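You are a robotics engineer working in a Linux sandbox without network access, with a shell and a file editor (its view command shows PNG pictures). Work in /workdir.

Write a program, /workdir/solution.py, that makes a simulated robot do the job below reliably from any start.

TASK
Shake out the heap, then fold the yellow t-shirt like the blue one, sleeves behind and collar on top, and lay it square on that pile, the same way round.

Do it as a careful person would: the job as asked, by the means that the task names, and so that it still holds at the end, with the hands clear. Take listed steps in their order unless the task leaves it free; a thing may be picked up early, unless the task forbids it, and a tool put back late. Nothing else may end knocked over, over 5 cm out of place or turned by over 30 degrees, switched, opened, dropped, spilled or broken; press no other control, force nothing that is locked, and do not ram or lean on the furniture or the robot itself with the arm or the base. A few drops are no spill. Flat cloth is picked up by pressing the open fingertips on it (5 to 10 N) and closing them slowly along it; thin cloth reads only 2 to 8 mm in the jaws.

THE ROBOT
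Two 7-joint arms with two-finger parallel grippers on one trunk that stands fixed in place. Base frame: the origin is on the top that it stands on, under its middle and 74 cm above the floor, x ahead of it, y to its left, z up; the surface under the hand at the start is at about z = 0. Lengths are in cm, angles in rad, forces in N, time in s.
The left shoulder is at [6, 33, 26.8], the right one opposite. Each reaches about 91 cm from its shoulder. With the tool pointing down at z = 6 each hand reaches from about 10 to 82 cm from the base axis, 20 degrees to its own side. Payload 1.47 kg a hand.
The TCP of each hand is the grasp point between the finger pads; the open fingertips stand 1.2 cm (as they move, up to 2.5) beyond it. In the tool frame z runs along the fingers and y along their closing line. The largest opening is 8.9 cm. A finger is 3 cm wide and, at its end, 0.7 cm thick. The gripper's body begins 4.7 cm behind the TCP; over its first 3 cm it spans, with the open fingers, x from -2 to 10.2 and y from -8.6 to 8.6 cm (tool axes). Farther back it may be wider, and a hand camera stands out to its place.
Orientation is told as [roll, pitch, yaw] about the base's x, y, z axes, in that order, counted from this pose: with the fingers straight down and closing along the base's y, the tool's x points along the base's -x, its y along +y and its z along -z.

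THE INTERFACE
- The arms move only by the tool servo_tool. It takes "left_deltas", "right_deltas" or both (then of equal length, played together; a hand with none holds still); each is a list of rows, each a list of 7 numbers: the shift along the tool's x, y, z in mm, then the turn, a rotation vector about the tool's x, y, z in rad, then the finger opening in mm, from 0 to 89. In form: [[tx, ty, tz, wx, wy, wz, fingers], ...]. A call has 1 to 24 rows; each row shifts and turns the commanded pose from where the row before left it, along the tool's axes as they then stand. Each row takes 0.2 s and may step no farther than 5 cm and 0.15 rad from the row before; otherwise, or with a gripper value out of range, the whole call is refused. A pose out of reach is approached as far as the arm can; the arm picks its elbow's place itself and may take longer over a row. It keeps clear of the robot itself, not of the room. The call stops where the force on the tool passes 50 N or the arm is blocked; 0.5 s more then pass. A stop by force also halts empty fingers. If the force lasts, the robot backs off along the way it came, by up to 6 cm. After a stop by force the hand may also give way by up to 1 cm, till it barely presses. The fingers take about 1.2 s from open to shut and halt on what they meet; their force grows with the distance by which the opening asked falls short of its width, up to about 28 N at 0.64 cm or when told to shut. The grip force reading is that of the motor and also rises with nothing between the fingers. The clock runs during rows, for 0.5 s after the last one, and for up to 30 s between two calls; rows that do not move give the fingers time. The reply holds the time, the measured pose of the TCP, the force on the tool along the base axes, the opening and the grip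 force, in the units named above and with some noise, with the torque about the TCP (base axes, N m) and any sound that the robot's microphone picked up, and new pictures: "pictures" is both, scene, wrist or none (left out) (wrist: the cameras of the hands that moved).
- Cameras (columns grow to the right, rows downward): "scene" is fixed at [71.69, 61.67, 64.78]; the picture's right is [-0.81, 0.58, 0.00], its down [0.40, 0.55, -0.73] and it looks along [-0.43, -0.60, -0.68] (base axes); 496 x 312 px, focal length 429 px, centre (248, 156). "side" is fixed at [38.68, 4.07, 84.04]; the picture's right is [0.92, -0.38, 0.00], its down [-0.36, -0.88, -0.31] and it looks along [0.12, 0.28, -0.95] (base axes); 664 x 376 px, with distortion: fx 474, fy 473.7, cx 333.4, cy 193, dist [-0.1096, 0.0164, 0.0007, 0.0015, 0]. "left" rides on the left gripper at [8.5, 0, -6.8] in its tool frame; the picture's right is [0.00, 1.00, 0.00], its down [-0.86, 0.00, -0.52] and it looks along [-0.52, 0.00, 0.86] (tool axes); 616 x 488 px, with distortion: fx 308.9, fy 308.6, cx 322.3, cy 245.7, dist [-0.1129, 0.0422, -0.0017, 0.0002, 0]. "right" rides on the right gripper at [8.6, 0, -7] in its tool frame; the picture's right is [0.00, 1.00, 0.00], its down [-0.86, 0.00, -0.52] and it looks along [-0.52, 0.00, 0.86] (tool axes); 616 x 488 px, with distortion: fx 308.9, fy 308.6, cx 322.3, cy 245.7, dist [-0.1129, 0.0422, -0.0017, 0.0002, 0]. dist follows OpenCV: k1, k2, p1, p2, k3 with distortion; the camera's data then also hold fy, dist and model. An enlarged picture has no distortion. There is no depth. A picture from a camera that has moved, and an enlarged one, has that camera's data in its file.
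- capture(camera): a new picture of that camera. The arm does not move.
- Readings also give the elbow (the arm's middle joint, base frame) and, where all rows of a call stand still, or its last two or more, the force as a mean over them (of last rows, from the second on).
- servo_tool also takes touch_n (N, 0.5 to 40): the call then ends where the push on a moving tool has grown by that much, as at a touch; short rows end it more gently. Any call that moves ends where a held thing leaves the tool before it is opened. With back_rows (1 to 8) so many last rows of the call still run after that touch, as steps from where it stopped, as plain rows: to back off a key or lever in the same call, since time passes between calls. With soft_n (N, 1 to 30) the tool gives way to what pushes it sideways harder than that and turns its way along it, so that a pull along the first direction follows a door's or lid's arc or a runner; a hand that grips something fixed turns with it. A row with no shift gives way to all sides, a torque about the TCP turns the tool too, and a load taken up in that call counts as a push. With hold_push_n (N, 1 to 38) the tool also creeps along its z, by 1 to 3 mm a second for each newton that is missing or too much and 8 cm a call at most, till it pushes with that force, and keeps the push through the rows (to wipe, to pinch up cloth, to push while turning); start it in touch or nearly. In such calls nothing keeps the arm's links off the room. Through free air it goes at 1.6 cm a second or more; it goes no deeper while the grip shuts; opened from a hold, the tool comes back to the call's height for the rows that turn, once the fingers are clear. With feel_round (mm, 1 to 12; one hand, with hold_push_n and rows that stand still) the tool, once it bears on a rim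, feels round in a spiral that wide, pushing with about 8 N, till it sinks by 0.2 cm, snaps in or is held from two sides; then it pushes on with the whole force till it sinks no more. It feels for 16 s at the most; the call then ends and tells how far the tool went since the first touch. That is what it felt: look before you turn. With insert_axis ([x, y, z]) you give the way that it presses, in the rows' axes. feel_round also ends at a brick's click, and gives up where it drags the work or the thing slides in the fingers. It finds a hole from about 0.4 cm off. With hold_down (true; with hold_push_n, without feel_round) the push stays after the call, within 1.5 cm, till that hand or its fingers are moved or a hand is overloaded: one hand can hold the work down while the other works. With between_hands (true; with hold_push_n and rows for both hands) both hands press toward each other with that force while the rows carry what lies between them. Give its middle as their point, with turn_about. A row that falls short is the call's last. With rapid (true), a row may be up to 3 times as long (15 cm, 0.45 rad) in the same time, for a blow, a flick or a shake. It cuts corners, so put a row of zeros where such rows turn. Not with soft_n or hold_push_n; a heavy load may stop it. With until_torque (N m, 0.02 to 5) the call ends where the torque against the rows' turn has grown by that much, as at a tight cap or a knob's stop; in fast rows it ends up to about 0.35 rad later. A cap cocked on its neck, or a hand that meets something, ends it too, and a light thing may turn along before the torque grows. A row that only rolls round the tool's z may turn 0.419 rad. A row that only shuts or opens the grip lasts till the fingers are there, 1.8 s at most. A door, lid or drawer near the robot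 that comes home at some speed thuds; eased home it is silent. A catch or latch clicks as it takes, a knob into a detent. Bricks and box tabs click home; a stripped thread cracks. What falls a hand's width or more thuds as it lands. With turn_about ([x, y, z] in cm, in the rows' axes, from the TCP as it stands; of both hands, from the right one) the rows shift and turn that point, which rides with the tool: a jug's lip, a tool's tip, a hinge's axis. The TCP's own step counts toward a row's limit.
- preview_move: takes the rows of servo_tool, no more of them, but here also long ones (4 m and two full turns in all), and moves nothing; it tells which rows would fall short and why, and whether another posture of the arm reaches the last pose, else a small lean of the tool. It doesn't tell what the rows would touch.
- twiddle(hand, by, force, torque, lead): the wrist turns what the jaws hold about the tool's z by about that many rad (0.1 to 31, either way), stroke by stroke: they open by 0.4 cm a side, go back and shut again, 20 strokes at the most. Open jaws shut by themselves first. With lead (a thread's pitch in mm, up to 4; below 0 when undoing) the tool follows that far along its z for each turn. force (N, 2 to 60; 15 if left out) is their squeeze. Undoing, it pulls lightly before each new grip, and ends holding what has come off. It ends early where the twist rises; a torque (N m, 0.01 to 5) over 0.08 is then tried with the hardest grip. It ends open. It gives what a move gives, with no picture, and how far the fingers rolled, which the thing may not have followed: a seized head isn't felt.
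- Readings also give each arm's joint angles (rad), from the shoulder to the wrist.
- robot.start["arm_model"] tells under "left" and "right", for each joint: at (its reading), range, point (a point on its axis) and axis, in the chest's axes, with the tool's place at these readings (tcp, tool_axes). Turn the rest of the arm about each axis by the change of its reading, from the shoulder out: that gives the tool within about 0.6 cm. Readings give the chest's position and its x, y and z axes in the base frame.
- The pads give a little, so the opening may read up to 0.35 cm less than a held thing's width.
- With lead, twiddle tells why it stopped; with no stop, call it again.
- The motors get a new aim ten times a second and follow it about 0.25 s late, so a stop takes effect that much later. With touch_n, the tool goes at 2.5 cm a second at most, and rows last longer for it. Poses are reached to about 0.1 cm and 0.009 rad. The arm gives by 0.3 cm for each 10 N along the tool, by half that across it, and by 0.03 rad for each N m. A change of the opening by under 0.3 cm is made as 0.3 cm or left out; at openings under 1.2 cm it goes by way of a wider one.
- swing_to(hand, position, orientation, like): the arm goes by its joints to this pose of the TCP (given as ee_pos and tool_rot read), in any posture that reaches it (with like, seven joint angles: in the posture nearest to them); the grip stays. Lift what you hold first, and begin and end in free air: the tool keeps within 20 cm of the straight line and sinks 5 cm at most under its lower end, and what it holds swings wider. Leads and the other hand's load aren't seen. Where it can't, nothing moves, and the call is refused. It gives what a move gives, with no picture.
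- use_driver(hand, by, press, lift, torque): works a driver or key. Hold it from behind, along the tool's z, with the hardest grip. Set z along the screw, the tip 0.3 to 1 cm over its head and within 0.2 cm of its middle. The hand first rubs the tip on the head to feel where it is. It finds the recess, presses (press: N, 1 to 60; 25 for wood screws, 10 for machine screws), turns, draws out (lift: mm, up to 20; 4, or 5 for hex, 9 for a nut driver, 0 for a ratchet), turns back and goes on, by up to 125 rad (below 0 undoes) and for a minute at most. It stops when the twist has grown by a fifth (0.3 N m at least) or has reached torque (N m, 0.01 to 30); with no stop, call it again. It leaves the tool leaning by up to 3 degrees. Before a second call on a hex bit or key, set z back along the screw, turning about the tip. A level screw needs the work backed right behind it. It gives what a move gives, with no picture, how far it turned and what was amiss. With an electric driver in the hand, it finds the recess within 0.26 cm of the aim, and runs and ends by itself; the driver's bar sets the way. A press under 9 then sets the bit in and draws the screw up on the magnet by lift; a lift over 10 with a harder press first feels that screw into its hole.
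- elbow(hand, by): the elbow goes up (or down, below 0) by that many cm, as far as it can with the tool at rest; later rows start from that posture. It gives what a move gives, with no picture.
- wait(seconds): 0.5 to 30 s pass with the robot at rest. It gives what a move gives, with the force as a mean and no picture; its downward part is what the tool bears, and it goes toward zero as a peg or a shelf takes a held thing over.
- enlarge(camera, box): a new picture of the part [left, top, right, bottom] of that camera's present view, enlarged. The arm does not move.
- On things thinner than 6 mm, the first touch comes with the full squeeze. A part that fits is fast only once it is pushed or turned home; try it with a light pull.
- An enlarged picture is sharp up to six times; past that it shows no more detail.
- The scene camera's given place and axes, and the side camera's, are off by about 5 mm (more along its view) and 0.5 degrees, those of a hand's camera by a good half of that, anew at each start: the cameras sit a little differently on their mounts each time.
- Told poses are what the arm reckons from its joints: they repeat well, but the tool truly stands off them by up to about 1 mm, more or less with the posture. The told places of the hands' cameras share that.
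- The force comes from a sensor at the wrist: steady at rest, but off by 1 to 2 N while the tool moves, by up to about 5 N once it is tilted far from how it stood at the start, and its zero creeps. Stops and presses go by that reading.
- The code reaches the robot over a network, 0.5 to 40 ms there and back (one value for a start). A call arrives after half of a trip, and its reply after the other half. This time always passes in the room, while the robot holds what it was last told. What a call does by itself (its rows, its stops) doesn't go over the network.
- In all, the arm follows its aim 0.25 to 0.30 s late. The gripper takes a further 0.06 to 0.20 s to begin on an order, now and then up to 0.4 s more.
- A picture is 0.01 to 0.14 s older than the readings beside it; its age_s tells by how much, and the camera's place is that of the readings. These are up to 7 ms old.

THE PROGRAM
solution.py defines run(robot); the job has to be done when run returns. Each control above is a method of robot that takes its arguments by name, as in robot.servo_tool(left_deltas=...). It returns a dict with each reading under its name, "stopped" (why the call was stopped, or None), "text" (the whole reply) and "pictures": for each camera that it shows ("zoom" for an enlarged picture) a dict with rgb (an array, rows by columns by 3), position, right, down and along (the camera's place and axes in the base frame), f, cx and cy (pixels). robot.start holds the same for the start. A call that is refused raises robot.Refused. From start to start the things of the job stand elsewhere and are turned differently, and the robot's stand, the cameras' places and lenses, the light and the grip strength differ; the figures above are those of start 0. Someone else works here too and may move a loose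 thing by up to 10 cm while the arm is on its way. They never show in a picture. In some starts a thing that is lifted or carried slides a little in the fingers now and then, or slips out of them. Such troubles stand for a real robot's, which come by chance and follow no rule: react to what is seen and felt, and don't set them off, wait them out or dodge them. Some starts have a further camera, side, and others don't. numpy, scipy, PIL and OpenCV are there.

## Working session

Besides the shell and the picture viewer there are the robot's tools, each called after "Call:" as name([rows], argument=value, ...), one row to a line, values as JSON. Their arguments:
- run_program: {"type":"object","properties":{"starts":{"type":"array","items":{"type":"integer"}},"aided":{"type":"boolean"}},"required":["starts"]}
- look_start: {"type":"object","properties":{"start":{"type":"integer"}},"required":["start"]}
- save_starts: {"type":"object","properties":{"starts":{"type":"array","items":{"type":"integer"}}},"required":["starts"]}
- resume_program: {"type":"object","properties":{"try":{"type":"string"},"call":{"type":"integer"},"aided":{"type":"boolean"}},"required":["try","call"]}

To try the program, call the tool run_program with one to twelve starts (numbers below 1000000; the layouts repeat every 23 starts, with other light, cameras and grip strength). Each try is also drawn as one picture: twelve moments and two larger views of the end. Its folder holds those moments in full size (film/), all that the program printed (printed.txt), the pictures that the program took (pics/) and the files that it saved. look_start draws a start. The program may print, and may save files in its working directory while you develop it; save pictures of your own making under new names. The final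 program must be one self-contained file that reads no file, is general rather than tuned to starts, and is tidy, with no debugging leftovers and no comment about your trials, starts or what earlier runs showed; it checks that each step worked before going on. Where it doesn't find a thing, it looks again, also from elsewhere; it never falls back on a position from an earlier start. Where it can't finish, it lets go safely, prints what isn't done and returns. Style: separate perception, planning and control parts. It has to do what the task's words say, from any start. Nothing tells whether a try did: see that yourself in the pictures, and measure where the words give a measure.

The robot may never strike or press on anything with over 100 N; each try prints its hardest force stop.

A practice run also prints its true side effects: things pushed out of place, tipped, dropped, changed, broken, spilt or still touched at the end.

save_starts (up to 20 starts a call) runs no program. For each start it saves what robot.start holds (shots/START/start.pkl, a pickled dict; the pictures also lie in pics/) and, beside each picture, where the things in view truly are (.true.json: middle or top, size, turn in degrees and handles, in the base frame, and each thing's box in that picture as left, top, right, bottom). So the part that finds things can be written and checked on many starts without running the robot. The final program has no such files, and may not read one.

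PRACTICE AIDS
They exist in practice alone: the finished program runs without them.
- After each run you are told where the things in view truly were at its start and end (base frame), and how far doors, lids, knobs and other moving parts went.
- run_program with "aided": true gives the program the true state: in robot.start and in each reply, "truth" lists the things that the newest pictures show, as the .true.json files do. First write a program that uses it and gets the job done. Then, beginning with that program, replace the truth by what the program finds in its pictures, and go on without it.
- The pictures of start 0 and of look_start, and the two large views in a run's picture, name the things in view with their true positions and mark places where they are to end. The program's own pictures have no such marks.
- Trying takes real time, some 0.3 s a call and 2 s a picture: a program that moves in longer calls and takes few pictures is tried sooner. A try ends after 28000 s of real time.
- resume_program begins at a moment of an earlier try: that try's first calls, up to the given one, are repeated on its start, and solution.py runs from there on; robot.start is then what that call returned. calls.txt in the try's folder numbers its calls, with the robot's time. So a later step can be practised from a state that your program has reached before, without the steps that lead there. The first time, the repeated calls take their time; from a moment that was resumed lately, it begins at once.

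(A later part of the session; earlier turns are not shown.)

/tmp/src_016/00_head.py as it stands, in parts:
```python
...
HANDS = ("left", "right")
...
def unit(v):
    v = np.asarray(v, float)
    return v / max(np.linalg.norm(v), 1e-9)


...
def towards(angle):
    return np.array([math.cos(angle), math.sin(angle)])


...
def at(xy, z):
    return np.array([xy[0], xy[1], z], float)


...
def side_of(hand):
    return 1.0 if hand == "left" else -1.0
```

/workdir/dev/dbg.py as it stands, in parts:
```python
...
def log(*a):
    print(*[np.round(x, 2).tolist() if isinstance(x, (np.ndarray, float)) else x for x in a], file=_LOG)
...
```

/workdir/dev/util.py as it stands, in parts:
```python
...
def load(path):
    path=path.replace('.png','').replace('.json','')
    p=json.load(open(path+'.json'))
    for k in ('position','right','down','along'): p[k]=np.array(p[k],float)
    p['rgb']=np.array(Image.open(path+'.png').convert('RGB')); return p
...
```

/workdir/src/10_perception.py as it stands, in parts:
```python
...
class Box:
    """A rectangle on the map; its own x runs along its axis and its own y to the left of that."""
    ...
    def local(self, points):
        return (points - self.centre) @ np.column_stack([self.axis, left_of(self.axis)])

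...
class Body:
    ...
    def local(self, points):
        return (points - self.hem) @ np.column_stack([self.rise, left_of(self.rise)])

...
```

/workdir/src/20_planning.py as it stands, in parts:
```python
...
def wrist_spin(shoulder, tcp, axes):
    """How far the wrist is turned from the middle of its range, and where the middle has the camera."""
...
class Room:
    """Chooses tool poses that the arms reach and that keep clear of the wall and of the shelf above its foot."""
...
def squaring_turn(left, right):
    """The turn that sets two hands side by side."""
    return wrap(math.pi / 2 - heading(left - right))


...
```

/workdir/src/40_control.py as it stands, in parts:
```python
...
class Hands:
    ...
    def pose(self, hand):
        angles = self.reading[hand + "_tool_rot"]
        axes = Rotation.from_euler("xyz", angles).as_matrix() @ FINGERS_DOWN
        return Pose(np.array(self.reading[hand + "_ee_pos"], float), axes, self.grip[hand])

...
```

```bash
cd /workdir && sed -n '57,92p' runs/024_start47/log.txt | cut -c1-235; echo ....; sed -n '57,86p;96,135p' runs/024_start44/log.txt | grep -v "^#.*servo" | cut -c1-200
```

```text
== turn_round
== pinch left [59.0, 12.68] [-1.0, 0.04] facing 1.53
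== pinch right [58.2, -13.36] [-1.0, 0.04] facing 1.53
#41 servo 17  t=97.2 w=518 l p 58.8,12.7,10.7 F 0.3,0.0,-0.1 w 4.28 g 0 q 0.7,0.5,-0.4,1.8,0.2,0.9,1.8 | r p 58.0,-13.5,10.8 F -0.6,0.1,0.8 w 4.32 g 0 q 0.5,0.4,-0.1,1.9,0.1,0.9,-1.2 
#42 servo 6  t=99.7 w=531 l p 58.8,12.7,2.6 F 0.3,0.0,1.1 w 4.28 g 0 q 0.7,0.6,-0.3,1.8,0.3,0.7,1.7 | r p 58.0,-13.3,2.6 F -1.1,-0.8,3.6 w 4.36 g 1 q 0.5,0.6,-0.1,1.9,0.1,0.7,-1.2 
#43 servo 7 {'hold_push_n': 7.0} t=102.2 w=550 l p 57.0,12.7,2.7 F 1.8,-0.1,6.0 w 0.36 g 7 q 0.7,0.6,-0.3,1.9,0.3,0.7,1.7 | r p 56.1,-13.2,2.7 F 0.3,0.3,6.0 w 0.36 g 9 q 0.5,0.5,-0.1,2.0,0.1,0.7,-1.2 
#44 servo 3  t=104.1 w=569 l p 57.0,12.7,2.7 F 0.5,-0.3,2.6 w 0.28 g 28 q 0.7,0.6,-0.3,1.9,0.3,0.7,1.7 | r p 56.1,-13.2,2.7 F -0.3,0.2,1.0 w 0.32 g 28 q 0.5,0.5,-0.1,2.0,0.1,0.7,-1.2 
#45 servo 24  t=109.5 w=612 l p 43.1,1.8,43.0 F -0.1,0.1,-0.2 w 0.28 g 28 q 1.0,0.1,-0.3,1.4,-0.0,1.7,0.7 | r p 18.3,2.1,43.2 F -0.6,-0.1,0.2 w 0.32 g 28 q 0.3,-0.4,0.6,1.7,0.3,1.7,1.0 
#46 servo 13  t=112.9 w=643 l p 48.1,-7.0,3.2 F -0.1,-0.2,0.3 w 0.28 g 28 q 1.0,0.6,-0.3,1.8,0.2,0.8,0.6 | r p 23.3,-7.3,3.1 F -0.5,0.2,0.8 w 0.32 g 28 q 0.3,-0.1,0.8,2.8,0.2,0.4,0.9 
#47 servo 1  t=114.1 w=653 l p 48.1,-7.0,3.2 F 0.1,-0.1,0.1 w 1.48 g 0 q 1.0,0.6,-0.3,1.8,0.2,0.8,0.6 | r p 23.3,-7.3,3.1 F -0.4,0.0,0.3 w 1.52 g 0 q 0.3,-0.1,0.8,2.8,0.2,0.4,0.9 
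#48 servo 7  t=116.5 w=670 l p 48.2,-11.4,9.3 F -0.1,0.0,-0.2 w 3.40 g 0 q 1.1,0.6,-0.3,1.6,0.2,1.0,0.7 | r p 23.2,-11.8,9.4 F -0.7,0.3,0.1 w 3.40 g 0 q 0.4,-0.5,0.6,2.9,0.4,0.7,0.6 
#49 servo 18  t=121.5 w=675 l p 33.4,0.0,44.9 F -0.1,-0.1,0.2 w 8.88 g 0 q 1.0,-0.3,-0.0,1.7,-0.3,1.5,1.0 | r p 31.0,-37.9,28.2 F -0.5,0.5,-0.2 w 8.84 g 0 q -0.0,-0.8,-0.1,2.5,-0.1,1.4,-0.1 
#50 pic left [[51.1, -8.5, 0.7], [20.9, -9.5, 0.5], [13.1, -1.0, 0.5], [50.7, -0.5, 0.1]] [29.5, 1.9, 0.2] 0.44
== look 4 top 3.7 area 649.16 print 0.0 w 34.87 l 20.14 m 5.34 rise [0.19, -0.98] hem [32.82, 9.88]
== spread_by_hem
== pinch left [23.28, -9.1] [-0.0, 1.0] facing 3.14
== pinch right [48.07, -8.0] [-0.0, 1.0] facing 0.0
#51 servo 24  t=127.8 w=685 l p 23.4,-1.8,23.3 F 0.2,0.0,0.1 w 4.32 g 0 q 1.5,-0.3,-0.4,2.3,-0.1,1.1,-1.9 | r p 48.0,-15.0,23.5 F -0.2,-0.2,0.1 w 4.28 g 0 q 0.2,-0.0,0.2,2.1,0.0,1.1,0.4 
#52 servo 4  t=129.3 w=687 l p 23.3,-9.0,10.6 F 0.5,-0.1,-0.3 w 4.32 g 0 q 1.5,0.1,-0.3,2.3,0.1,0.8,-2.0 | r p 48.1,-7.8,10.5 F -0.3,0.5,0.2 w 4.28 g 0 q 0.3,0.2,0.3,2.1,-0.1,0.8,0.6 
#53 servo 6  t=131.0 w=694 l p 23.2,-9.0,2.7 F 0.0,0.2,0.3 w 4.32 g 0 q 1.5,0.3,-0.3,2.3,0.2,0.5,-2.1 | r p 48.1,-7.9,2.7 F -0.5,0.3,0.5 w 4.28 g 0 q 0.3,0.4,0.2,2.2,-0.2,0.6,0.7 
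#54 servo 7 {'hold_push_n': 7.0} t=132.9 w=709 l p 23.3,-7.1,2.7 F -0.1,-1.8,6.4 w 0.40 g 10 q 1.5,0.3,-0.3,2.4,0.2,0.5,-2.1 | r p 48.3,-5.7,2.7 F -1.2,-1.8,7.4 w 0.32 g 8 q 0.3,0.4,0.2,2.1,-0.2,0.6,0.7 
#55 servo 3  t=135.0 w=728 l p 23.3,-7.2,2.8 F 0.6,0.4,1.2 w 0.32 g 28 q 1.5,0.3,-0.3,2.4,0.2,0.5,-2.1 | r p 48.3,-5.8,2.7 F -1.0,0.0,2.5 w 0.28 g 28 q 0.3,0.4,0.2,2.1,-0.2,0.6,0.7 
== spread 40.95 27.42
== trouble in spread a place is out of reach
== trouble in spread_by_hem a place is out of reach
== trouble in turn_round a place is out of reach
== let_go
#56 servo 1  t=135.8 w=738 l p 23.3,-7.2,2.8 F 0.6,0.3,1.1 w 0.32 g 28 q 1.5,0.3,-0.3,2.4,0.2,0.5,-2.1 | r p 48.3,-5.8,2.7 F -0.9,0.1,2.6 w 0.28 g 28 q 0.3,0.4,0.2,2.1,-0.2,0.6,0.7 
== set_down
#57 servo 2  t=137.5 w=753 l p 23.3,-7.2,2.7 F -0.2,-0.3,1.3 w 4.00 g 0 q 1.5,0.3,-0.3,2.4,0.2,0.5,-2.1 | r p 48.3,-5.8,2.7 F -0.8,-0.1,0.8 w 4.00 g 0 q 0.3,0.4,0.2,2.1,-0.2,0.6,0.7 
#58 servo 4  t=139.0 w=760 l p 23.3,-6.8,17.6 F 0.0,-0.2,-0.4 w 4.00 g 0 q 1.5,-0.1,-0.4,2.3,-0.0,0.9,-2.0 | r p 48.1,-5.7,17.5 F -0.5,0.3,-0.2 w 4.00 g 0 q 0.3,0.2,0.3,2.0,-0.1,1.0,0.6 
#59 servo 24  t=144.5 w=766 l p 34.5,18.8,21.1 F 0.2,-0.2,0.1 w 8.88 g 0 q 0.8,-0.5,-0.3,2.6,-0.2,1.1,0.5 | r p 35.6,-19.4,21.0 F -0.8,0.6,0.0 w 8.88 g 0 q 0.2,-0.5,0.2,2.5,0.1,1.1,0.4 
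#60 servo 9  t=147.6 w=770 l p 33.4,-0.0,44.9 F -0.1,0.0,0.0 w 8.88 g 0 q 0.8,-0.2,0.1,1.7,-0.2,1.5,1.0 | r p 31.1,-37.9,28.2 F -0.5,-0.1,0.5 w 8.88 g 0 q 0.1,-0.8,-0.2,2.5,-0.1,1.4,-0.1 
#61 pic left [[51.4, -6.9, 1.1], [20.9, -7.8, 0.6], [13.1, -1.0, 0.5], [50.7, -0.5, 0.1]] [29.5, 1.9, 0.2] 0.42
== look 5 top 4.0 area 620.36 print 0.0 w 37.01 l 18.08 m 6.08 rise [0.09, -1.0] hem [32.94, 9.47]
== spread_by_hem
....
== turn_round
== pinch left [59.18, 12.77] [-1.0, -0.03] facing -4.68
== pinch right [60.03, -13.36] [-1.0, -0.03] facing -4.68
#50 pic left [[49.8, -8.3, 1.2], [21.7, -8.0, 0.8], [13.0, -2.6, 0.2], [53.0, 1.7, 0.1]] [29.5, -0.9, 0.2] 0.37
== look 4 top 5.1 area 540.96 print 0.0 w 35.26 l 16.58 m 10.23 rise [0.05, -1.0] hem [33.92, 6.86]
== spread_by_hem
== pinch left [23.84, -8.4] [-0.0, 1.0] facing 0.0
== pinch right [49.07, -9.8] [-0.0, 1.0] facing 0.0
== spread 40.97 27.88
#61 pic left [[57.9, -14.4, 0.2], [58.4, 15.6, 1.1], [22.6, 11.6, 1.9], [21.8, -12.3, 1.4]] [15.9, 1.0, 0.2] 0.89
== look 5 top 2.8 area 1331.96 print 39.72 w 31.21 l 42.34 m 0.22 rise [-1.0, 0.01] hem [58.37, -0.72]
#72 pic left [[23.6, -9.1, 0.2], [52.0, -8.7, 1.1], [46.9, 4.5, 0.1], [17.9, 5.3, 0.1]] [33.4, 1.0, 0.2] 0.41
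== look 6 top 4.1 area 618.04 print 0.0 w 34.31 l 18.24 m 3.89 rise [0.09, -1.0] hem [34.44, 8.54]
== spread_by_hem
== pinch left [23.66, -10.4] [-0.0, 1.0] facing 3.14
== pinch right [49.03, -9.2] [-0.0, 1.0] facing 3.14
== spread 40.97 28.0
== trouble in spread a place is out of reach
== trouble in spread_by_hem a place is out of reach
== trouble in turn_round a place is out of reach
== let_go
== set_down
#83 pic left [[23.5, -8.2, 0.2], [52.0, -7.6, 1.2], [46.9, 4.5, 0.1], [17.9, 5.3, 0.1]] [33.4, 1.0, 0.2] 0.41
== look 7 top 4.4 area 605.28 print 0.0 w 34.12 l 17.71 m 3.82 rise [0.08, -1.0] hem [34.57, 8.57]
== spread_by_hem
== pinch left [50.52, -8.2] [-0.05, 1.0] facing 3.19
== pinch right [25.48, -8.65] [-0.05, 1.0] facing 3.19
#86 elbow 0 {'hand': 'right', 'by': 30.0} t=226.1 w=1373 r p 25.6,-8.4,10.7 F 0.6,-0.3,0.6 w 4.24 g 0 q 1.5,-0.4,-0.6,2.8,-0.4,0.7,-2.0 
     ! right hand out of reach, approached as far as the arm can: row 1
== spread 40.97 27.64
== trouble in spread a place is out of reach
```

```bash
cd /workdir && python3 dev/zoom.py 380 36 024/44/3 024/44/4 024/44/5 024/44/6 024/44/7 024/44/8 024/44/9 024/44/10 024/44/11 024/47/4 024/47/5 024/47/6
```

```text
(no output)
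```

View /workdir/view/a.png

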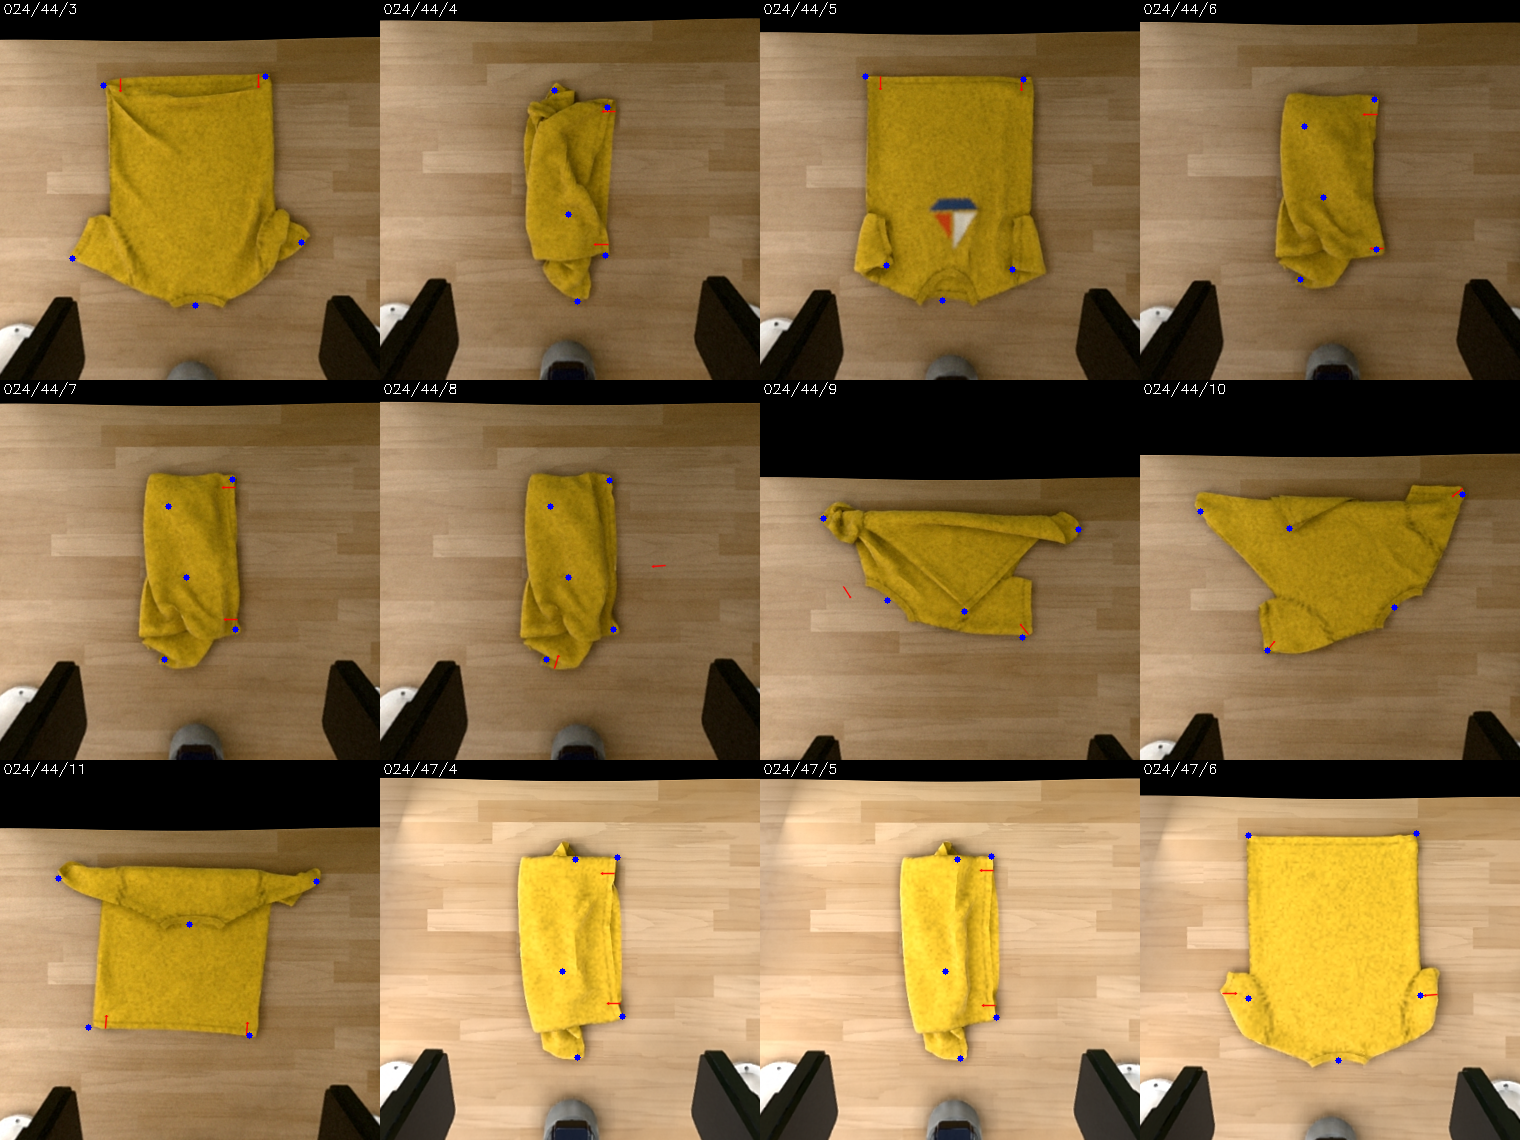

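```bash
cd /workdir && cat dev/lib.py | head -30; cat > /tmp/t1.py <<'E'
import sys; sys.path.insert(0,'/workdir/dev')
from lib import *
room=Room({"left":np.array([6,33,26.8]),"right":np.array([6,-33,26.8])},71.2)
def test(left,right,fac,centre=(36.7,0),hang=40.95):
    left,right=np.array(left),np.array(right); centre=np.array(centre); x,y=centre
    middle, span = (left + right) / 2, np.linalg.norm(left - right) - 0.6
    by = squaring_turn(left, right)
    F={h:f+by for h,f in zip(HANDS,fac)}
    first, last = at(middle + 0.1 * (centre - middle), 10.0), at((0.3 * middle[0] + 0.7 * x, y), 20.0)
    shares = np.linspace(0, 1, 2 + int(abs(by) / 0.4))
    for p,b in [(first + (last - first) * k,(k-1)*by) for k in shares]+[((x-7,y,hang+2),0)]:
        half = at(towards(math.pi / 2 + b) * span / 2, 0.0)
        out=[]
        for h in HANDS:
            q=room.pose(h,np.add(p,half*side_of(h)),F[h]+b); out.append((np.round(q.p,1).tolist(),round(q.strain,1),round(float(wrist_spin(room.shoulders[h],q.p,q.axes)[0]),2)))
        print(round(b,2),out)
    print()
test((23.3,-7.2),(48.3,-5.8),(3.14,0))
test((23.8,-8.4),(49.3,-6.9),(3.14,3.14))
test((50.5,-6),(25.5,-6.4),(3.19,3.19))
test((23.8,-6.4),(49.,-7.8),(0,0))
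E
python3 /tmp/t1.py
```

```text
import glob,pickle,re,os,cv2,numpy as np,sys
G={'__name__':'sol'}
exec(compile(''.join(open(f).read() for f in sorted(glob.glob('/workdir/src/*.py'))),'sol','exec'),G)
globals().update({k:v for k,v in G.items() if not k.startswith('__')})
def views(pat,height=0.5):
    fs=sorted(glob.glob('/workdir/runs/'+pat+'.pkl'),key=lambda f:(f.split('/')[-2][:3],int(re.findall(r'start(\d+)',f)[0]),f))
    for f in fs:
        pic,g,truth=pickle.load(open(f,'rb'))[:3]
        yield f.split('/')[-2].replace('_start','/')+' '+f.split('/')[-1][1:-4],TopView(pic,height,g and Pose(*g)),truth
def canvas(v):
    im=np.clip(v.rgb,0,255).astype(np.uint8)[...,::-1].copy(); im[~v.seen]//=3; return im
def line(im,pts,c=(255,0,255),closed=False): cv2.polylines(im,[(to_cells(np.array(pts)[:,:2])*8).round().astype(np.int32)],closed,c,1,cv2.LINE_AA,3)
def dot(im,p,c=(0,0,255)): cv2.circle(im,tuple(int(x) for x in to_cells(np.array(p[:2]))),4,c,2)
def crop(im,c,r,name,size=320):
    u,v=to_cells(np.array(c)); n=int(2*r/CELL)
    o=cv2.resize(cv2.getRectSubPix(im,(n,n),(float(u),float(v))),(size,size),interpolation=cv2.INTER_AREA if n>size else cv2.INTER_CUBIC)
    for k,t in enumerate(name.split('\n')): cv2.putText(o,t,(3,13+15*k),0,0.45,(255,255,255),1)
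    return o
def montage(ims,out='a'):
    c=max(1,1600//ims[0].shape[1]); ims=list(ims)
    while len(ims)%c: ims.append(ims[0]*0)
    cv2.imwrite('/workdir/view/'+out+'.png',np.vstack([np.hstack(ims[i:i+c]) for i in range(0,len(ims),c)]))
1.63 [([23.7, -6.5, 12.4], 0.0, 1.99), ([48.1, -5.2, 12.4], 0.0, 0.58)]
1.3 [([24.2, -1.4, 14.4], 0.0, 2.38), ([47.8, -7.9, 14.4], 0.0, 0.87)]
0.98 [([26.0, 3.3, 16.4], 1.2, 2.82), ([46.2, -10.4, 16.4], 0.0, 1.16)]
0.65 [([28.8, 7.4, 18.4], 3.1, -3.01), ([43.6, -12.1, 18.4], 0.0, 1.48)]
0.33 [([32.4, 10.4, 20.4], 0.0, -2.55), ([40.2, -12.7, 20.4], 0.0, 1.84)]
-0.0 [([36.4, 12.2, 22.4], 0.0, -2.11), ([36.4, -12.2, 22.4], 0.0, 2.23)]
0 [([29.7, 12.2, 45.4], 0.0, -2.23), ([29.7, -12.2, 45.4], 0.0, 2.35)]

1.63 [([24.1, -7.6, 12.4], 0.0, 1.99), ([49.0, -6.2, 12.4], 0.0, -2.58)]
1.3 [([24.6, -2.2, 14.4], 0.0, 2.38), ([48.6, -8.8, 14.4], 0.0, -2.3)]
0.98 [([26.3, 2.8, 16.4], 1.2, 2.82), ([46.9, -11.1, 16.4], 0.0, -2.0)]
0.65 [([29.1, 7.2, 18.4], 3.0, -3.0), ([44.2, -12.7, 18.4], 0.0, -1.67)]
0.33 [([32.6, 10.4, 20.4], 0.0, -2.54), ([40.6, -13.2, 20.4], 0.0, -1.32)]
-0.0 [([36.7, 12.5, 22.4], 0.0, -2.1), ([36.7, -12.5, 22.4], 0.0, -0.92)]
0 [([29.7, 12.5, 45.4], 0.0, -2.22), ([29.7, -12.5, 45.4], 0.0, -0.8)]

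-1.55 [([50.1, -5.4, 12.4], 0.0, 2.38), ([25.7, -5.8, 12.4], 0.0, -2.24)]
-1.17 [([48.9, 0.6, 14.9], 0.0, 2.06), ([26.5, -9.0, 14.9], 0.1, -2.71)]
-0.78 [([46.0, 5.9, 17.4], 0.0, 1.72), ([28.9, -11.5, 17.4], 3.7, 3.07)]
-0.39 [([41.9, 9.9, 19.9], 0.0, 1.36), ([32.7, -12.7, 19.9], 0.0, 2.58)]
0.0 [([37.1, 12.2, 22.4], 0.0, 0.95), ([37.1, -12.2, 22.4], 0.0, 2.13)]
0 [([29.7, 12.2, 45.4], 0.0, 0.82), ([29.7, -12.2, 45.4], 0.0, 2.26)]

1.52 [([24.1, -5.7, 12.4], 0.0, -1.13), ([48.7, -7.1, 12.4], 0.0, 0.55)]
1.14 [([25.3, 0.4, 14.9], 0.0, -0.66), ([47.7, -10.0, 14.9], 0.0, 0.88)]
0.76 [([28.1, 5.8, 17.4], 0.0, -0.13), ([45.0, -12.1, 17.4], 0.0, 1.25)]
0.38 [([32.0, 9.8, 19.9], 0.0, 0.41), ([41.1, -13.0, 19.9], 0.0, 1.65)]
-0.0 [([36.6, 12.3, 22.4], 0.0, 0.92), ([36.6, -12.3, 22.4], 0.0, 2.11)]
0 [([29.7, 12.3, 45.4], 0.0, 0.8), ([29.7, -12.3, 45.4], 0.0, 2.23)]
```

```bash
cd /workdir && cat > /tmp/pw.py <<'E'
import glob,re,collections
W=collections.defaultdict(list)
for f in sorted(glob.glob('/workdir/runs/01[3-6]_*/log.txt')+glob.glob('/workdir/runs/024_*/log.txt')):
    L=open(f).read().splitlines(); step=None
    for i,l in enumerate(L):
        if l.startswith('== ') and not l.startswith(('== pinch','== look','== trouble')): step=l.split()[1]
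        if 'hold_push_n' in l:
            k=i+1
            while not L[k].startswith('#') and k<len(L)-1: k+=1
            cur=dict(re.findall(r'([lr]) p \S+ F \S+ w (\S+)',l))
            if re.match(r'#\d+ servo 3 ',L[k]): cur.update(dict(re.findall(r'([lr]) p \S+ F \S+ w (\S+)',L[k])))
            rest=[]
            for m in L[i+1:]:
                if ' pic ' in m or m.startswith('== pinch'): break
                rest.append(m)
            bad=[m for m in rest if 'trouble' in m]
            W[step].append((f.split('/')[-2],{h:float(w) for h,w in cur.items()},bad[0][14:90] if bad else ''))
for s,v in W.items():
    ws=sorted(w for _,c,b in v if not b for w in c.values())
    print(s,len(v),'ok lowest',ws[:12],'median',ws[len(ws)//2] if ws else None)
    for n,c,b in v:
        if b: print('    ',n,c,b)
E
python3 /tmp/pw.py | cut -c1-190
```

```text
spread_by_tips 49 ok lowest [0.15, 0.15, 0.16, 0.17, 0.17, 0.19, 0.19, 0.19, 0.19, 0.19, 0.19, 0.19] median 0.24
     015_start14 {'l': 0.23, 'r': 0.0} spread_by_tips the fingers did not take the cloth
spread_by_hem 57 ok lowest [0.17, 0.19, 0.19, 0.19, 0.19, 0.19, 0.2, 0.21, 0.21, 0.21, 0.21, 0.21] median 0.27
     016_start28 {'l': 0.31, 'r': 0.31} spread_by_hem stopped in row 7 (right hand): the force on the tool passed it
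     024_start44 {'l': 0.27, 'r': 0.27} spread a place is out of reach
     024_start44 {'l': 0.27, 'r': 0.23} spread a place is out of reach
     024_start47 {'l': 0.32, 'r': 0.28} spread a place is out of reach
draw_sleeves_out 31 ok lowest [0.18, 0.21, 0.21, 0.21, 0.22, 0.23, 0.23, 0.24, 0.24, 0.24, 0.24, 0.24] median 0.29
fold_side 70 ok lowest [0.16, 0.17, 0.19, 0.19, 0.19, 0.2, 0.2, 0.2, 0.2, 0.2, 0.21, 0.21] median 0.26
fold_in_half 38 ok lowest [0.16, 0.18, 0.19, 0.19, 0.2, 0.21, 0.21, 0.22, 0.22, 0.23, 0.23, 0.23] median 0.36
     015_start20 {'l': 0.0, 'r': 0.44} fold_in_half the fingers did not take the cloth
     024_start36 {'l': 0.0, 'r': 0.32} fold_in_half the fingers did not take the cloth
     024_start49 {'l': 0.0, 'r': 0.23} fold_in_half the fingers did not take the cloth
carry 13 ok lowest [0.48, 0.49, 0.55, 0.56, 0.56, 0.56, 0.57, 0.57, 0.6, 0.61, 0.64, 0.64] median 0.64
     015_start17 {'l': 0.37, 'r': 0.6} carry the fingers did not take the cloth
spread_by_tail 26 ok lowest [0.23, 0.25, 0.25, 0.25, 0.25, 0.26, 0.26, 0.27, 0.27, 0.28, 0.29, 0.29] median 0.29
trail 26 ok lowest [0.16, 0.19, 0.21, 0.25, 0.25, 0.27, 0.28, 0.29, 0.29, 0.29, 0.3, 0.32] median 0.32
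     024_start48 {'r': 0.0} spread_by_tail the fingers did not take the cloth
     024_start48 {'r': 0.0} spread_by_tail the fingers did not take the cloth
turn_round 16 ok lowest [0.19, 0.21, 0.23, 0.23, 0.25, 0.27, 0.27, 0.28, 0.28, 0.28, 0.28, 0.29] median 0.28
     015_start15 {'l': 0.29, 'r': 0.31} turn_round a place is out of reach
     016_start25 {'l': 0.29, 'r': 0.25} turn_round an arm cannot follow its path
     016_start27 {'l': 0.28, 'r': 0.25} turn_round an arm cannot follow its path
     016_start29 {'l': 0.29, 'r': 0.25} turn_round an arm cannot follow its path
     016_start31 {'l': 0.19, 'r': 0.29} turn_round an arm cannot follow its path
     024_start36 {'l': 0.15, 'r': 0.25} turn_round stopped in row 4 (left hand): the held thing left the tool; the c
lay_on_pile 24 ok lowest [0.43, 0.44, 0.48, 0.48, 0.48, 0.51, 0.53, 0.55, 0.59, 0.6, 0.6, 0.61] median 0.71
     016_start29 {'l': 0.61, 'r': 0.61} lay_on_pile stopped in row 4 (right hand): the force on the tool passed its 
draw_in 7 ok lowest [0.18, 0.21, 0.22, 0.25, 0.32, 0.32] median 0.25
     016_start29 {'l': 0.0} draw_in the fingers did not take the cloth
```

```bash
cd /workdir && python3 dev/zoom.py 380 36 024/48/11 024/48/12 024/48/13 024/48/14 024/48/15 024/48/16 024/48/17 024/48/23; grep -n "== \(fetch\|trail\|pinch\|look\|trouble\)" runs/024_start48/log.txt | sed -n '28,62p' | cut -c1-160
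```

```text
192:== fetch
196:== pinch right [37.93, -41.47] [-0.55, -0.83] facing -0.58
201:== trail right
207:== pinch left [38.4, 17.39] [0.26, -0.97] facing 0.26
223:== look 12 top 3.5 area 786.08 print 0.0 w 21.39 l 40.61 m 9.48 rise [0.38, -0.93] hem [45.9, 13.99]
226:== pinch left [36.02, 8.4] [0.97, -0.26] facing -1.83
230:== trail left
238:== pinch right [38.01, -22.52] [0.37, 0.93] facing -0.38
244:== trouble in spread_by_tail the fingers did not take the cloth
245:== trouble in spread_by_apex the fingers did not take the cloth
255:== look 13 top 3.6 area 512.56 print 0.0 w 12.6 l 46.76 m 11.16 rise [-0.03, 1.0] hem [37.91, -21.07]
257:== pinch left [38.8, 26.39] [0.28, -0.96] facing 0.28
262:== trail left
268:== pinch right [38.01, -22.58] [0.45, 0.89] facing -0.47
274:== trouble in spread_by_tail the fingers did not take the cloth
284:== look 14 top 3.2 area 600.2 print 0.0 w 41.73 l 15.24 m 10.51 rise [0.98, -0.18] hem [32.14, 2.17]
286:== pinch left [40.01, 26.18] [-0.01, -1.0] facing -0.01
291:== trail left
299:== pinch right [39.4, -23.19] [-0.38, 0.92] facing 0.39
314:== look 15 top 3.3 area 843.32 print 0.0 w 27.8 l 39.66 m 11.21 rise [0.38, -0.93] hem [44.14, 11.84]
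317:== pinch left [31.61, 7.2] [0.89, -0.45] facing -2.04
318:== pinch right [60.59, -24.79] [-0.78, 0.63] facing 0.89
337:== look 16 top 3.8 area 932.76 print 0.0 w 29.63 l 30.24 m 1.4 rise [1.0, 0.08] hem [29.88, -2.75]
339:== pinch left [28.8, 9.72] [1.0, 0.08] facing 1.65
340:== pinch right [32.7, -15.07] [1.0, 0.08] facing 1.65
356:== look 17 top 3.1 area 1299.12 print 0.0 w 30.61 l 43.15 m 0.62 rise [-1.0, 0.01] hem [58.98, 0.99]
358:== pinch left [31.13, 18.4] [-0.0, -1.0] facing -0.0
359:== pinch right [26.12, -16.9] [0.0, 1.0] facing -0.0
373:== look 18 top 2.5 area 1322.96 print 0.0 w 30.69 l 40.63 m 0.83 rise [-1.0, -0.07] hem [58.02, 0.17]
374:== pinch right [27.74, -21.0] [-0.03, 1.0] facing 0.03
375:== pinch left [55.85, -14.81] [-0.03, 1.0] facing 0.03
387:== look 19 top 4.7 area 979.08 print 0.0 w 23.26 l 41.13 m 3.18 rise [-1.0, -0.05] hem [57.97, 3.6]
388:== pinch left [28.43, 22.6] [0.02, -1.0] facing 0.02
389:== pinch right [55.42, 14.99] [0.02, -1.0] facing 0.02
400:== look 20 top 4.2 area 700.2 print 0.0 w 40.41 l 17.86 m 4.15 rise [-0.01, 1.0] hem [37.96, -9.23]
```

View /workdir/view/a.png

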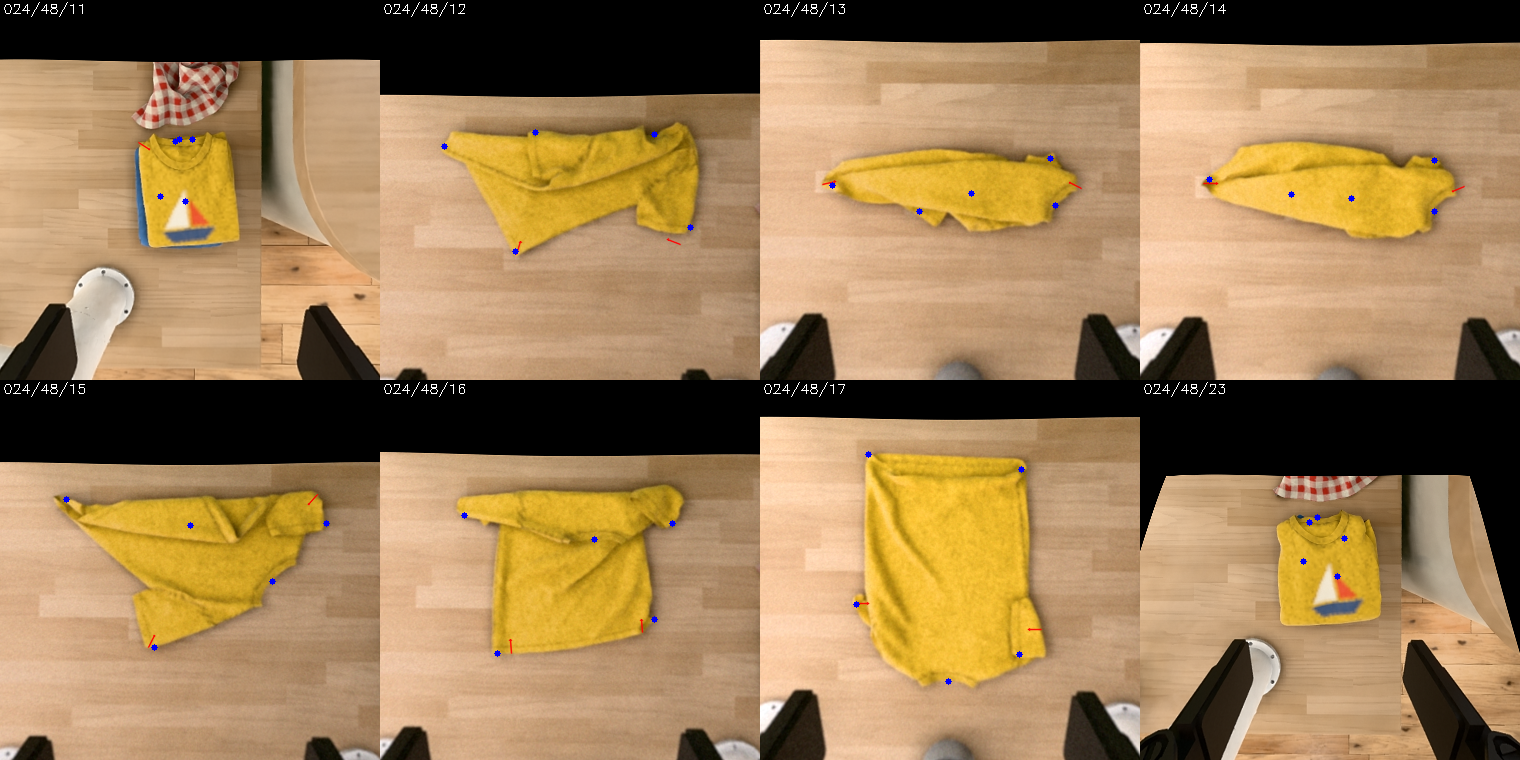

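```bash
cd /workdir && python3 dev/zoom.py 380 14 024/36/7@24,0 024/36/8@24,0 024/36/9 024/49/8@24,0 024/49/9@24,0 024/49/10 024/37/6@24,6 024/39/6@24,0 024/46/6@24,0 024/50/6@24,0 024/52/7@24,3 024/54/6@24,4; sed -n '/== fold_in_half 0.0/,/== look 8/p' runs/024_start36/log.txt | cut -c1-230;  sed -n '238,244p' runs/024_start48/log.txt | cut -c1-230
```

```text
== fold_in_half 0.0
#75 servo 17  t=186.6 w=1079 l p 34.3,0.0,44.9 F -0.2,-0.3,0.1 w 8.87 g 0 q 0.8,-0.2,0.2,1.7,-0.2,1.5,1.0 | r p 31.1,-38.1,28.2 F 0.1,0.0,-0.2 w 8.87 g 0 q 0.0,-0.8,-0.2,2.5,-0.1,1.4,-0.1 
#76 pic left [[59.0, -1.1, 0.8], [57.8, -3.5, 1.6], [27.5, 4.8, 0.7], [25.5, -5.5, 2.7]] [17.2, 1.2, 0.2] 0.48
== look 7 top 4.5 area 693.16 print 0.0 w 42.18 l 16.44 m 4.3 rise [0.07, 1.0] hem [37.62, -8.92]
== pinch left [17.4, 7.25] [0.96, -0.27] facing 1.3
== pinch right [17.3, -5.57] [0.99, 0.13] facing -1.44
#77 servo 15  t=190.3 w=1085 l p 17.9,7.3,10.8 F -0.3,-0.3,-0.4 w 4.77 g 0 q 0.8,-0.6,0.4,2.9,0.4,0.7,2.1 | r p 17.8,-5.8,10.8 F -0.1,-0.3,0.0 w 4.85 g 0 q -0.1,-1.2,1.2,2.8,1.2,1.4,1.7 
#78 elbow 0 {'hand': 'right', 'by': 30.0} t=192.1 w=1087 r p 17.7,-5.8,10.8 F -0.1,-0.2,0.0 w 4.85 g 0 q 0.8,-0.5,0.4,2.9,0.4,0.7,2.3 
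     ! right hand out of reach, approached as far as the arm can: row 1
#79 servo 5  t=193.6 w=1096 l p 17.8,7.3,3.0 F -0.2,0.0,0.1 w 4.77 g 0 q 0.8,-0.2,0.5,3.0,0.5,0.3,2.0 | r p 17.7,-5.7,3.0 F -0.2,-0.3,0.6 w 4.85 g 0 q 0.8,-0.1,0.5,2.9,0.4,0.3,2.3 
#80 servo 7 {'hold_push_n': 7.0} t=196.1 w=1124 l p 20.2,6.6,2.9 F -0.7,-0.1,5.7 w 0.11 g 2 q 0.7,-0.1,0.4,2.9,0.4,0.3,2.0 | r p 20.1,-5.3,3.0 F -1.7,0.2,7.3 w 0.44 g 8 q 0.7,-0.1,0.4,2.9,0.3,0.3,2.3 
#81 servo 3  t=198.8 w=1160 l p 20.2,6.6,3.0 F 0.2,-0.1,0.5 w 0.00 g 23 q 0.7,-0.1,0.4,2.9,0.4,0.3,2.0 | r p 20.1,-5.2,3.1 F -0.1,0.1,1.1 w 0.32 g 27 q 0.7,-0.1,0.4,2.9,0.3,0.3,2.3 
#82 servo 1  t=200.0 w=1174 l p 20.2,6.6,3.0 F -0.7,0.3,1.4 w 1.16 g 0 q 0.7,-0.1,0.4,2.9,0.4,0.3,2.0 | r p 20.1,-5.2,3.0 F -1.1,-0.1,2.4 w 1.52 g 0 q 0.7,-0.1,0.4,2.9,0.3,0.3,2.3 
#83 servo 6  t=201.7 w=1188 l p 16.7,7.7,9.6 F 0.0,0.1,-0.5 w 3.44 g 0 q 0.8,-0.6,0.5,3.0,0.5,0.7,2.1 | r p 16.6,-5.9,9.8 F -0.5,0.5,-0.3 w 3.44 g 0 q 0.8,-0.5,0.4,2.9,0.4,0.6,2.3 
== trouble in fold_in_half the fingers did not take the cloth
== fold_in_half 0.7
#84 servo 20  t=207.1 w=1196 l p 34.5,-0.2,44.9 F -0.3,-0.3,-0.4 w 8.87 g 0 q 0.7,-0.2,0.2,1.7,-0.2,1.5,0.9 | r p 31.1,-37.9,28.2 F 0.0,-0.2,0.0 w 8.83 g 0 q 0.5,-0.9,-0.5,2.5,-0.4,1.5,0.2 
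#85 elbow 0 {'hand': 'right', 'by': 30.0} t=208.3 w=1198 r p 31.1,-37.9,28.2 F 0.1,0.0,0.0 w 8.83 g 0 q 0.0,-0.8,-0.2,2.5,-0.1,1.4,-0.1 
     ! right hand out of reach, approached as far as the arm can: row 1
#86 pic left [[59.0, -1.1, 0.8], [57.8, -3.5, 1.6], [27.6, 4.9, 0.7], [25.5, -5.5, 2.6]] [17.3, 1.1, 0.2] 0.48
== look 8 top 3.2 area 695.16 print 0.0 w 42.12 l 16.54 m 4.22 rise [0.07, 1.0] hem [37.78, -8.93]
== pinch right [38.01, -22.52] [0.37, 0.93] facing -0.38
#166 servo 9  t=376.1 w=2138 r p 38.3,-22.2,10.7 F -0.3,0.2,0.2 w 4.75 g 0 q 0.4,-0.2,-0.0,2.7,-0.0,0.7,0.7 
#167 servo 5  t=377.7 w=2149 r p 38.3,-22.1,2.9 F -0.7,0.4,5.0 w 4.79 g 1 q 0.4,0.0,-0.0,2.7,0.0,0.4,0.7 
#168 servo 7 {'hold_push_n': 7.0} t=379.6 w=2162 r p 39.2,-19.9,3.0 F -0.9,-1.9,7.8 w 0.00 g 21 q 0.4,0.1,-0.0,2.7,0.0,0.4,0.8 
#169 servo 1  t=381.9 w=2175 r p 39.2,-20.0,3.2 F -0.3,-0.5,1.8 w 1.15 g 0 q 0.4,0.1,-0.0,2.7,0.0,0.4,0.8 
#170 servo 6  t=384.5 w=2191 r p 37.8,-23.0,9.5 F -0.2,0.2,-0.2 w 3.38 g 0 q 0.3,-0.2,-0.0,2.7,-0.0,0.7,0.7 
== trouble in spread_by_tail the fingers did not take the cloth
```

View /workdir/view/a.png

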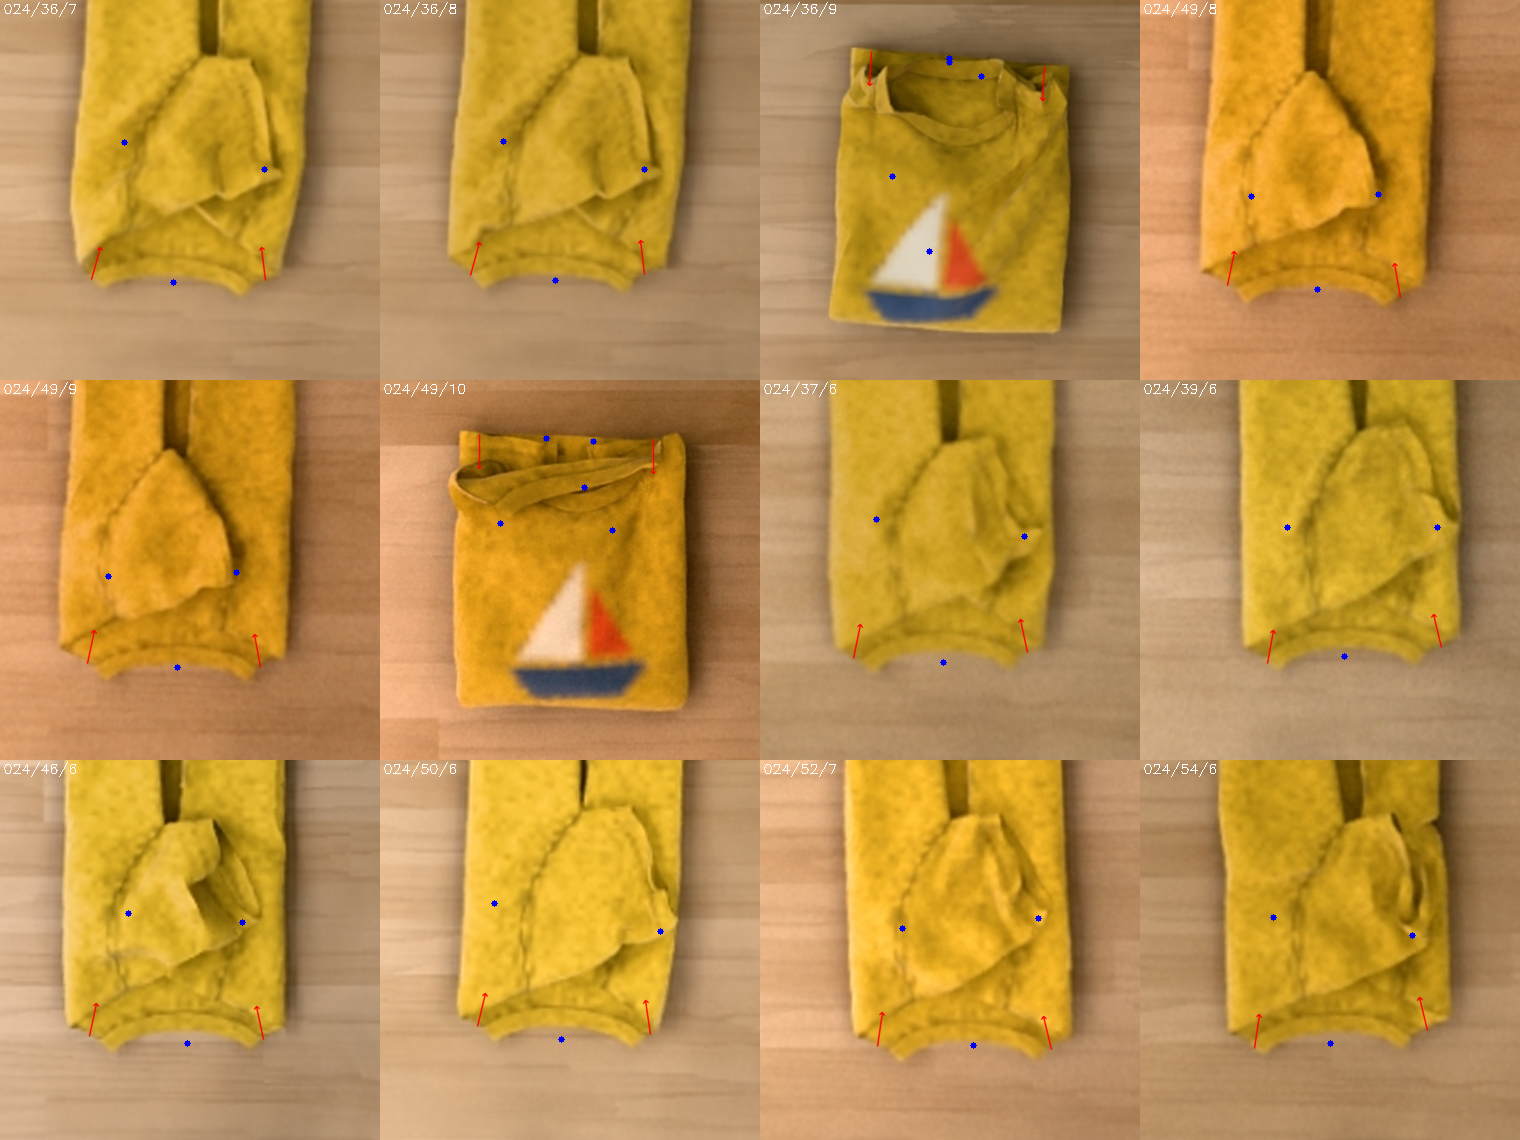

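```bash
cd /workdir && cat > /tmp/t2.py <<'E'
import sys,json; sys.path.insert(0,'/workdir/dev')
from lib import *
print(pickle.load(open('runs/024_start36/v11_look.pkl','rb'))[2])
for d in sorted(glob.glob('runs/024_*')):
    f=sorted(glob.glob(d+'/v*.pkl'))[-1]; t=pickle.load(open(f,'rb'))[2]
    L=open(d+'/log.txt').read().splitlines()
    p=[l for l in L if l.startswith('pile')][-1]; c=[l for l in L if l.startswith('check pile')][-1]
    print(d[-2:],p[:60],'|',c[10:48],'|',t.get('middle'),t.get('size'))
E
python3 /tmp/t2.py; ls shots/13; python3 -c "
import json;print(json.load(open('/workdir/shots/13/pics/000_right.true.json')))" | cut -c1-1500
```

```text
{'name': 'yellow t-shirt', 'centre': [29.9, -44.3, 5.4], 'corners': [[20.8, -53.1, 4.9], [41.4, -51.0, 5.2], [40.5, -35.6, 5.1], [20.6, -36.8, 6.2]], 'top_z': 8.4, 'own_corners': [[40.7, -42.2, 4.3], [39.3, -45.2, 5.9], [29.4, -39.8, 6.0], [26.7, -42.6, 5.0]], 'lies_open': 0.25, 'neck': [40.2, -42.9, 5.4]}
36 pile [30.79, -43.17] [1.0, -0.04] 20.66 17.03 4.18 wall 76.8 |  [-0.3, -0.78] 0.14 20.14 16.57 size/o | None None
37 pile [26.34, -33.87] [1.0, 0.1] 21.17 17.58 4.14 wall 71.6 |  [0.52, -0.38] -0.0 20.92 16.76 size/o | None None
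38 pile [25.61, -49.84] [0.98, 0.22] 20.85 17.21 4.37 wall 71.8 |  [-0.12, -0.99] 0.02 20.69 17.23 size/ | None None
39 pile [31.12, -44.77] [1.0, 0.09] 21.13 17.4 4.41 wall 76.8 |  [0.2, -0.35] 0.05 21.07 17.21 size/ou | None None
44 pile [25.55, -48.7] [0.97, -0.25] 20.98 17.36 4.45 wall 72.0 |  [-0.25, -0.43] 0.14 20.43 17.22 size/ | None None
46 pile [26.79, -49.78] [0.99, -0.15] 20.47 16.94 4.42 wall 71. |  [-0.02, -1.24] 0.02 20.19 16.2 size/o | None None
47 pile [27.59, -50.12] [0.99, 0.16] 21.04 17.38 4.04 wall 71.2 |  [0.8, -0.89] 0.05 20.99 17.26 size/ou | None None
48 pile [28.03, -49.39] [1.0, 0.02] 20.85 17.18 4.39 wall 71.4 |  [0.18, -0.69] 0.05 20.16 18.51 size/o | None None
49 pile [28.2, -49.11] [1.0, 0.04] 20.53 16.92 4.19 wall 71.6 |  [0.84, -1.32] 0.13 19.95 16.93 size/o | None None
50 pile [32.81, -45.23] [1.0, 0.08] 20.68 17.2 4.49 wall 77.2 |  [0.63, 0.41] -0.0 20.64 15.79 size/ou | None None
52 pile [25.8, -39.61] [1.0, -0.03] 20.6 17.03 4.41 wall 71.4 |  [0.93, -1.01] 0.05 20.13 16.58 size/o | None None
54 pile [28.29, -39.3] [1.0, 0.0] 20.58 17.0 4.4 wall 71.6 |  [0.48, -0.81] 0.07 20.71 16.61 size/o | None None
pics
start.pkl
{'time_s': 0.0, 'things': [{'name': 'yellow t-shirt', 'centre': [56.2, 25.0, 3.2], 'corners': [[60.8, 13.1, 0.8], [66.1, 20.4, 0.2], [49.3, 35.1, 0.3], [46.2, 30.3, 0.4]], 'top_z': 11.1, 'own_corners': [[48.3, 24.7, 0.1], [55.6, 25.4, 0.1], [61.0, 15.0, 0.1], [50.9, 32.8, 0.1]], 'lies_open': 0.21, 'neck': [64.6, 22.6, 0.5], 'box': [381, 204, 544, 342]}]}
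```

```bash
cd /workdir && cat > /tmp/t2.py <<'E'
import sys,json,ast; sys.path.insert(0,'/workdir/dev')
from lib import *
import itertools
# truth corners of the blue shirt by layout
blue={}
for k in range(23):
    for f in glob.glob(f'shots/{k}/pics/*.true.json'):
        for t in json.load(open(f))['things']:
            if 'blue' in t['name']: blue[k]=t
print(len(blue), next(iter(blue.values())))
for d in sorted(glob.glob('runs/024_*')):
    st=int(d[-2:]); f=sorted(glob.glob(d+'/v*.pkl'))[-1]; t=pickle.load(open(f,'rb'))[2]
    L=open(d+'/log.txt').read().splitlines()
    p=[l for l in L if l.startswith('pile')][-1]; c,a=[np.array(ast.literal_eval(x)) for x in re.findall(r'\[.*?\]',p)]
    B=Box(c,unit(a),0,0); b=blue.get(st%23)
    srt=lambda P:np.round(sorted(B.local(np.array(P)[:,:2]).tolist(),key=lambda q:(q[0]>0,q[1]>0)),1).tolist()
    print(st,'yellow',np.round(B.local(np.array(t['centre'][:2])),1),srt(t['corners']), 'blue',b and (np.round(B.local(np.array(b['centre'][:2])),1),srt(b['corners']) if 'corners' in b else None))
E
python3 /tmp/t2.py | cut -c1-330
```

```text
Traceback (most recent call last):
  File "/tmp/t2.py", line 10, in <module>
    print(len(blue), next(iter(blue.values())))
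                     ~~~~^^^^^^^^^^^^^^^^^^^^^
StopIteration
```

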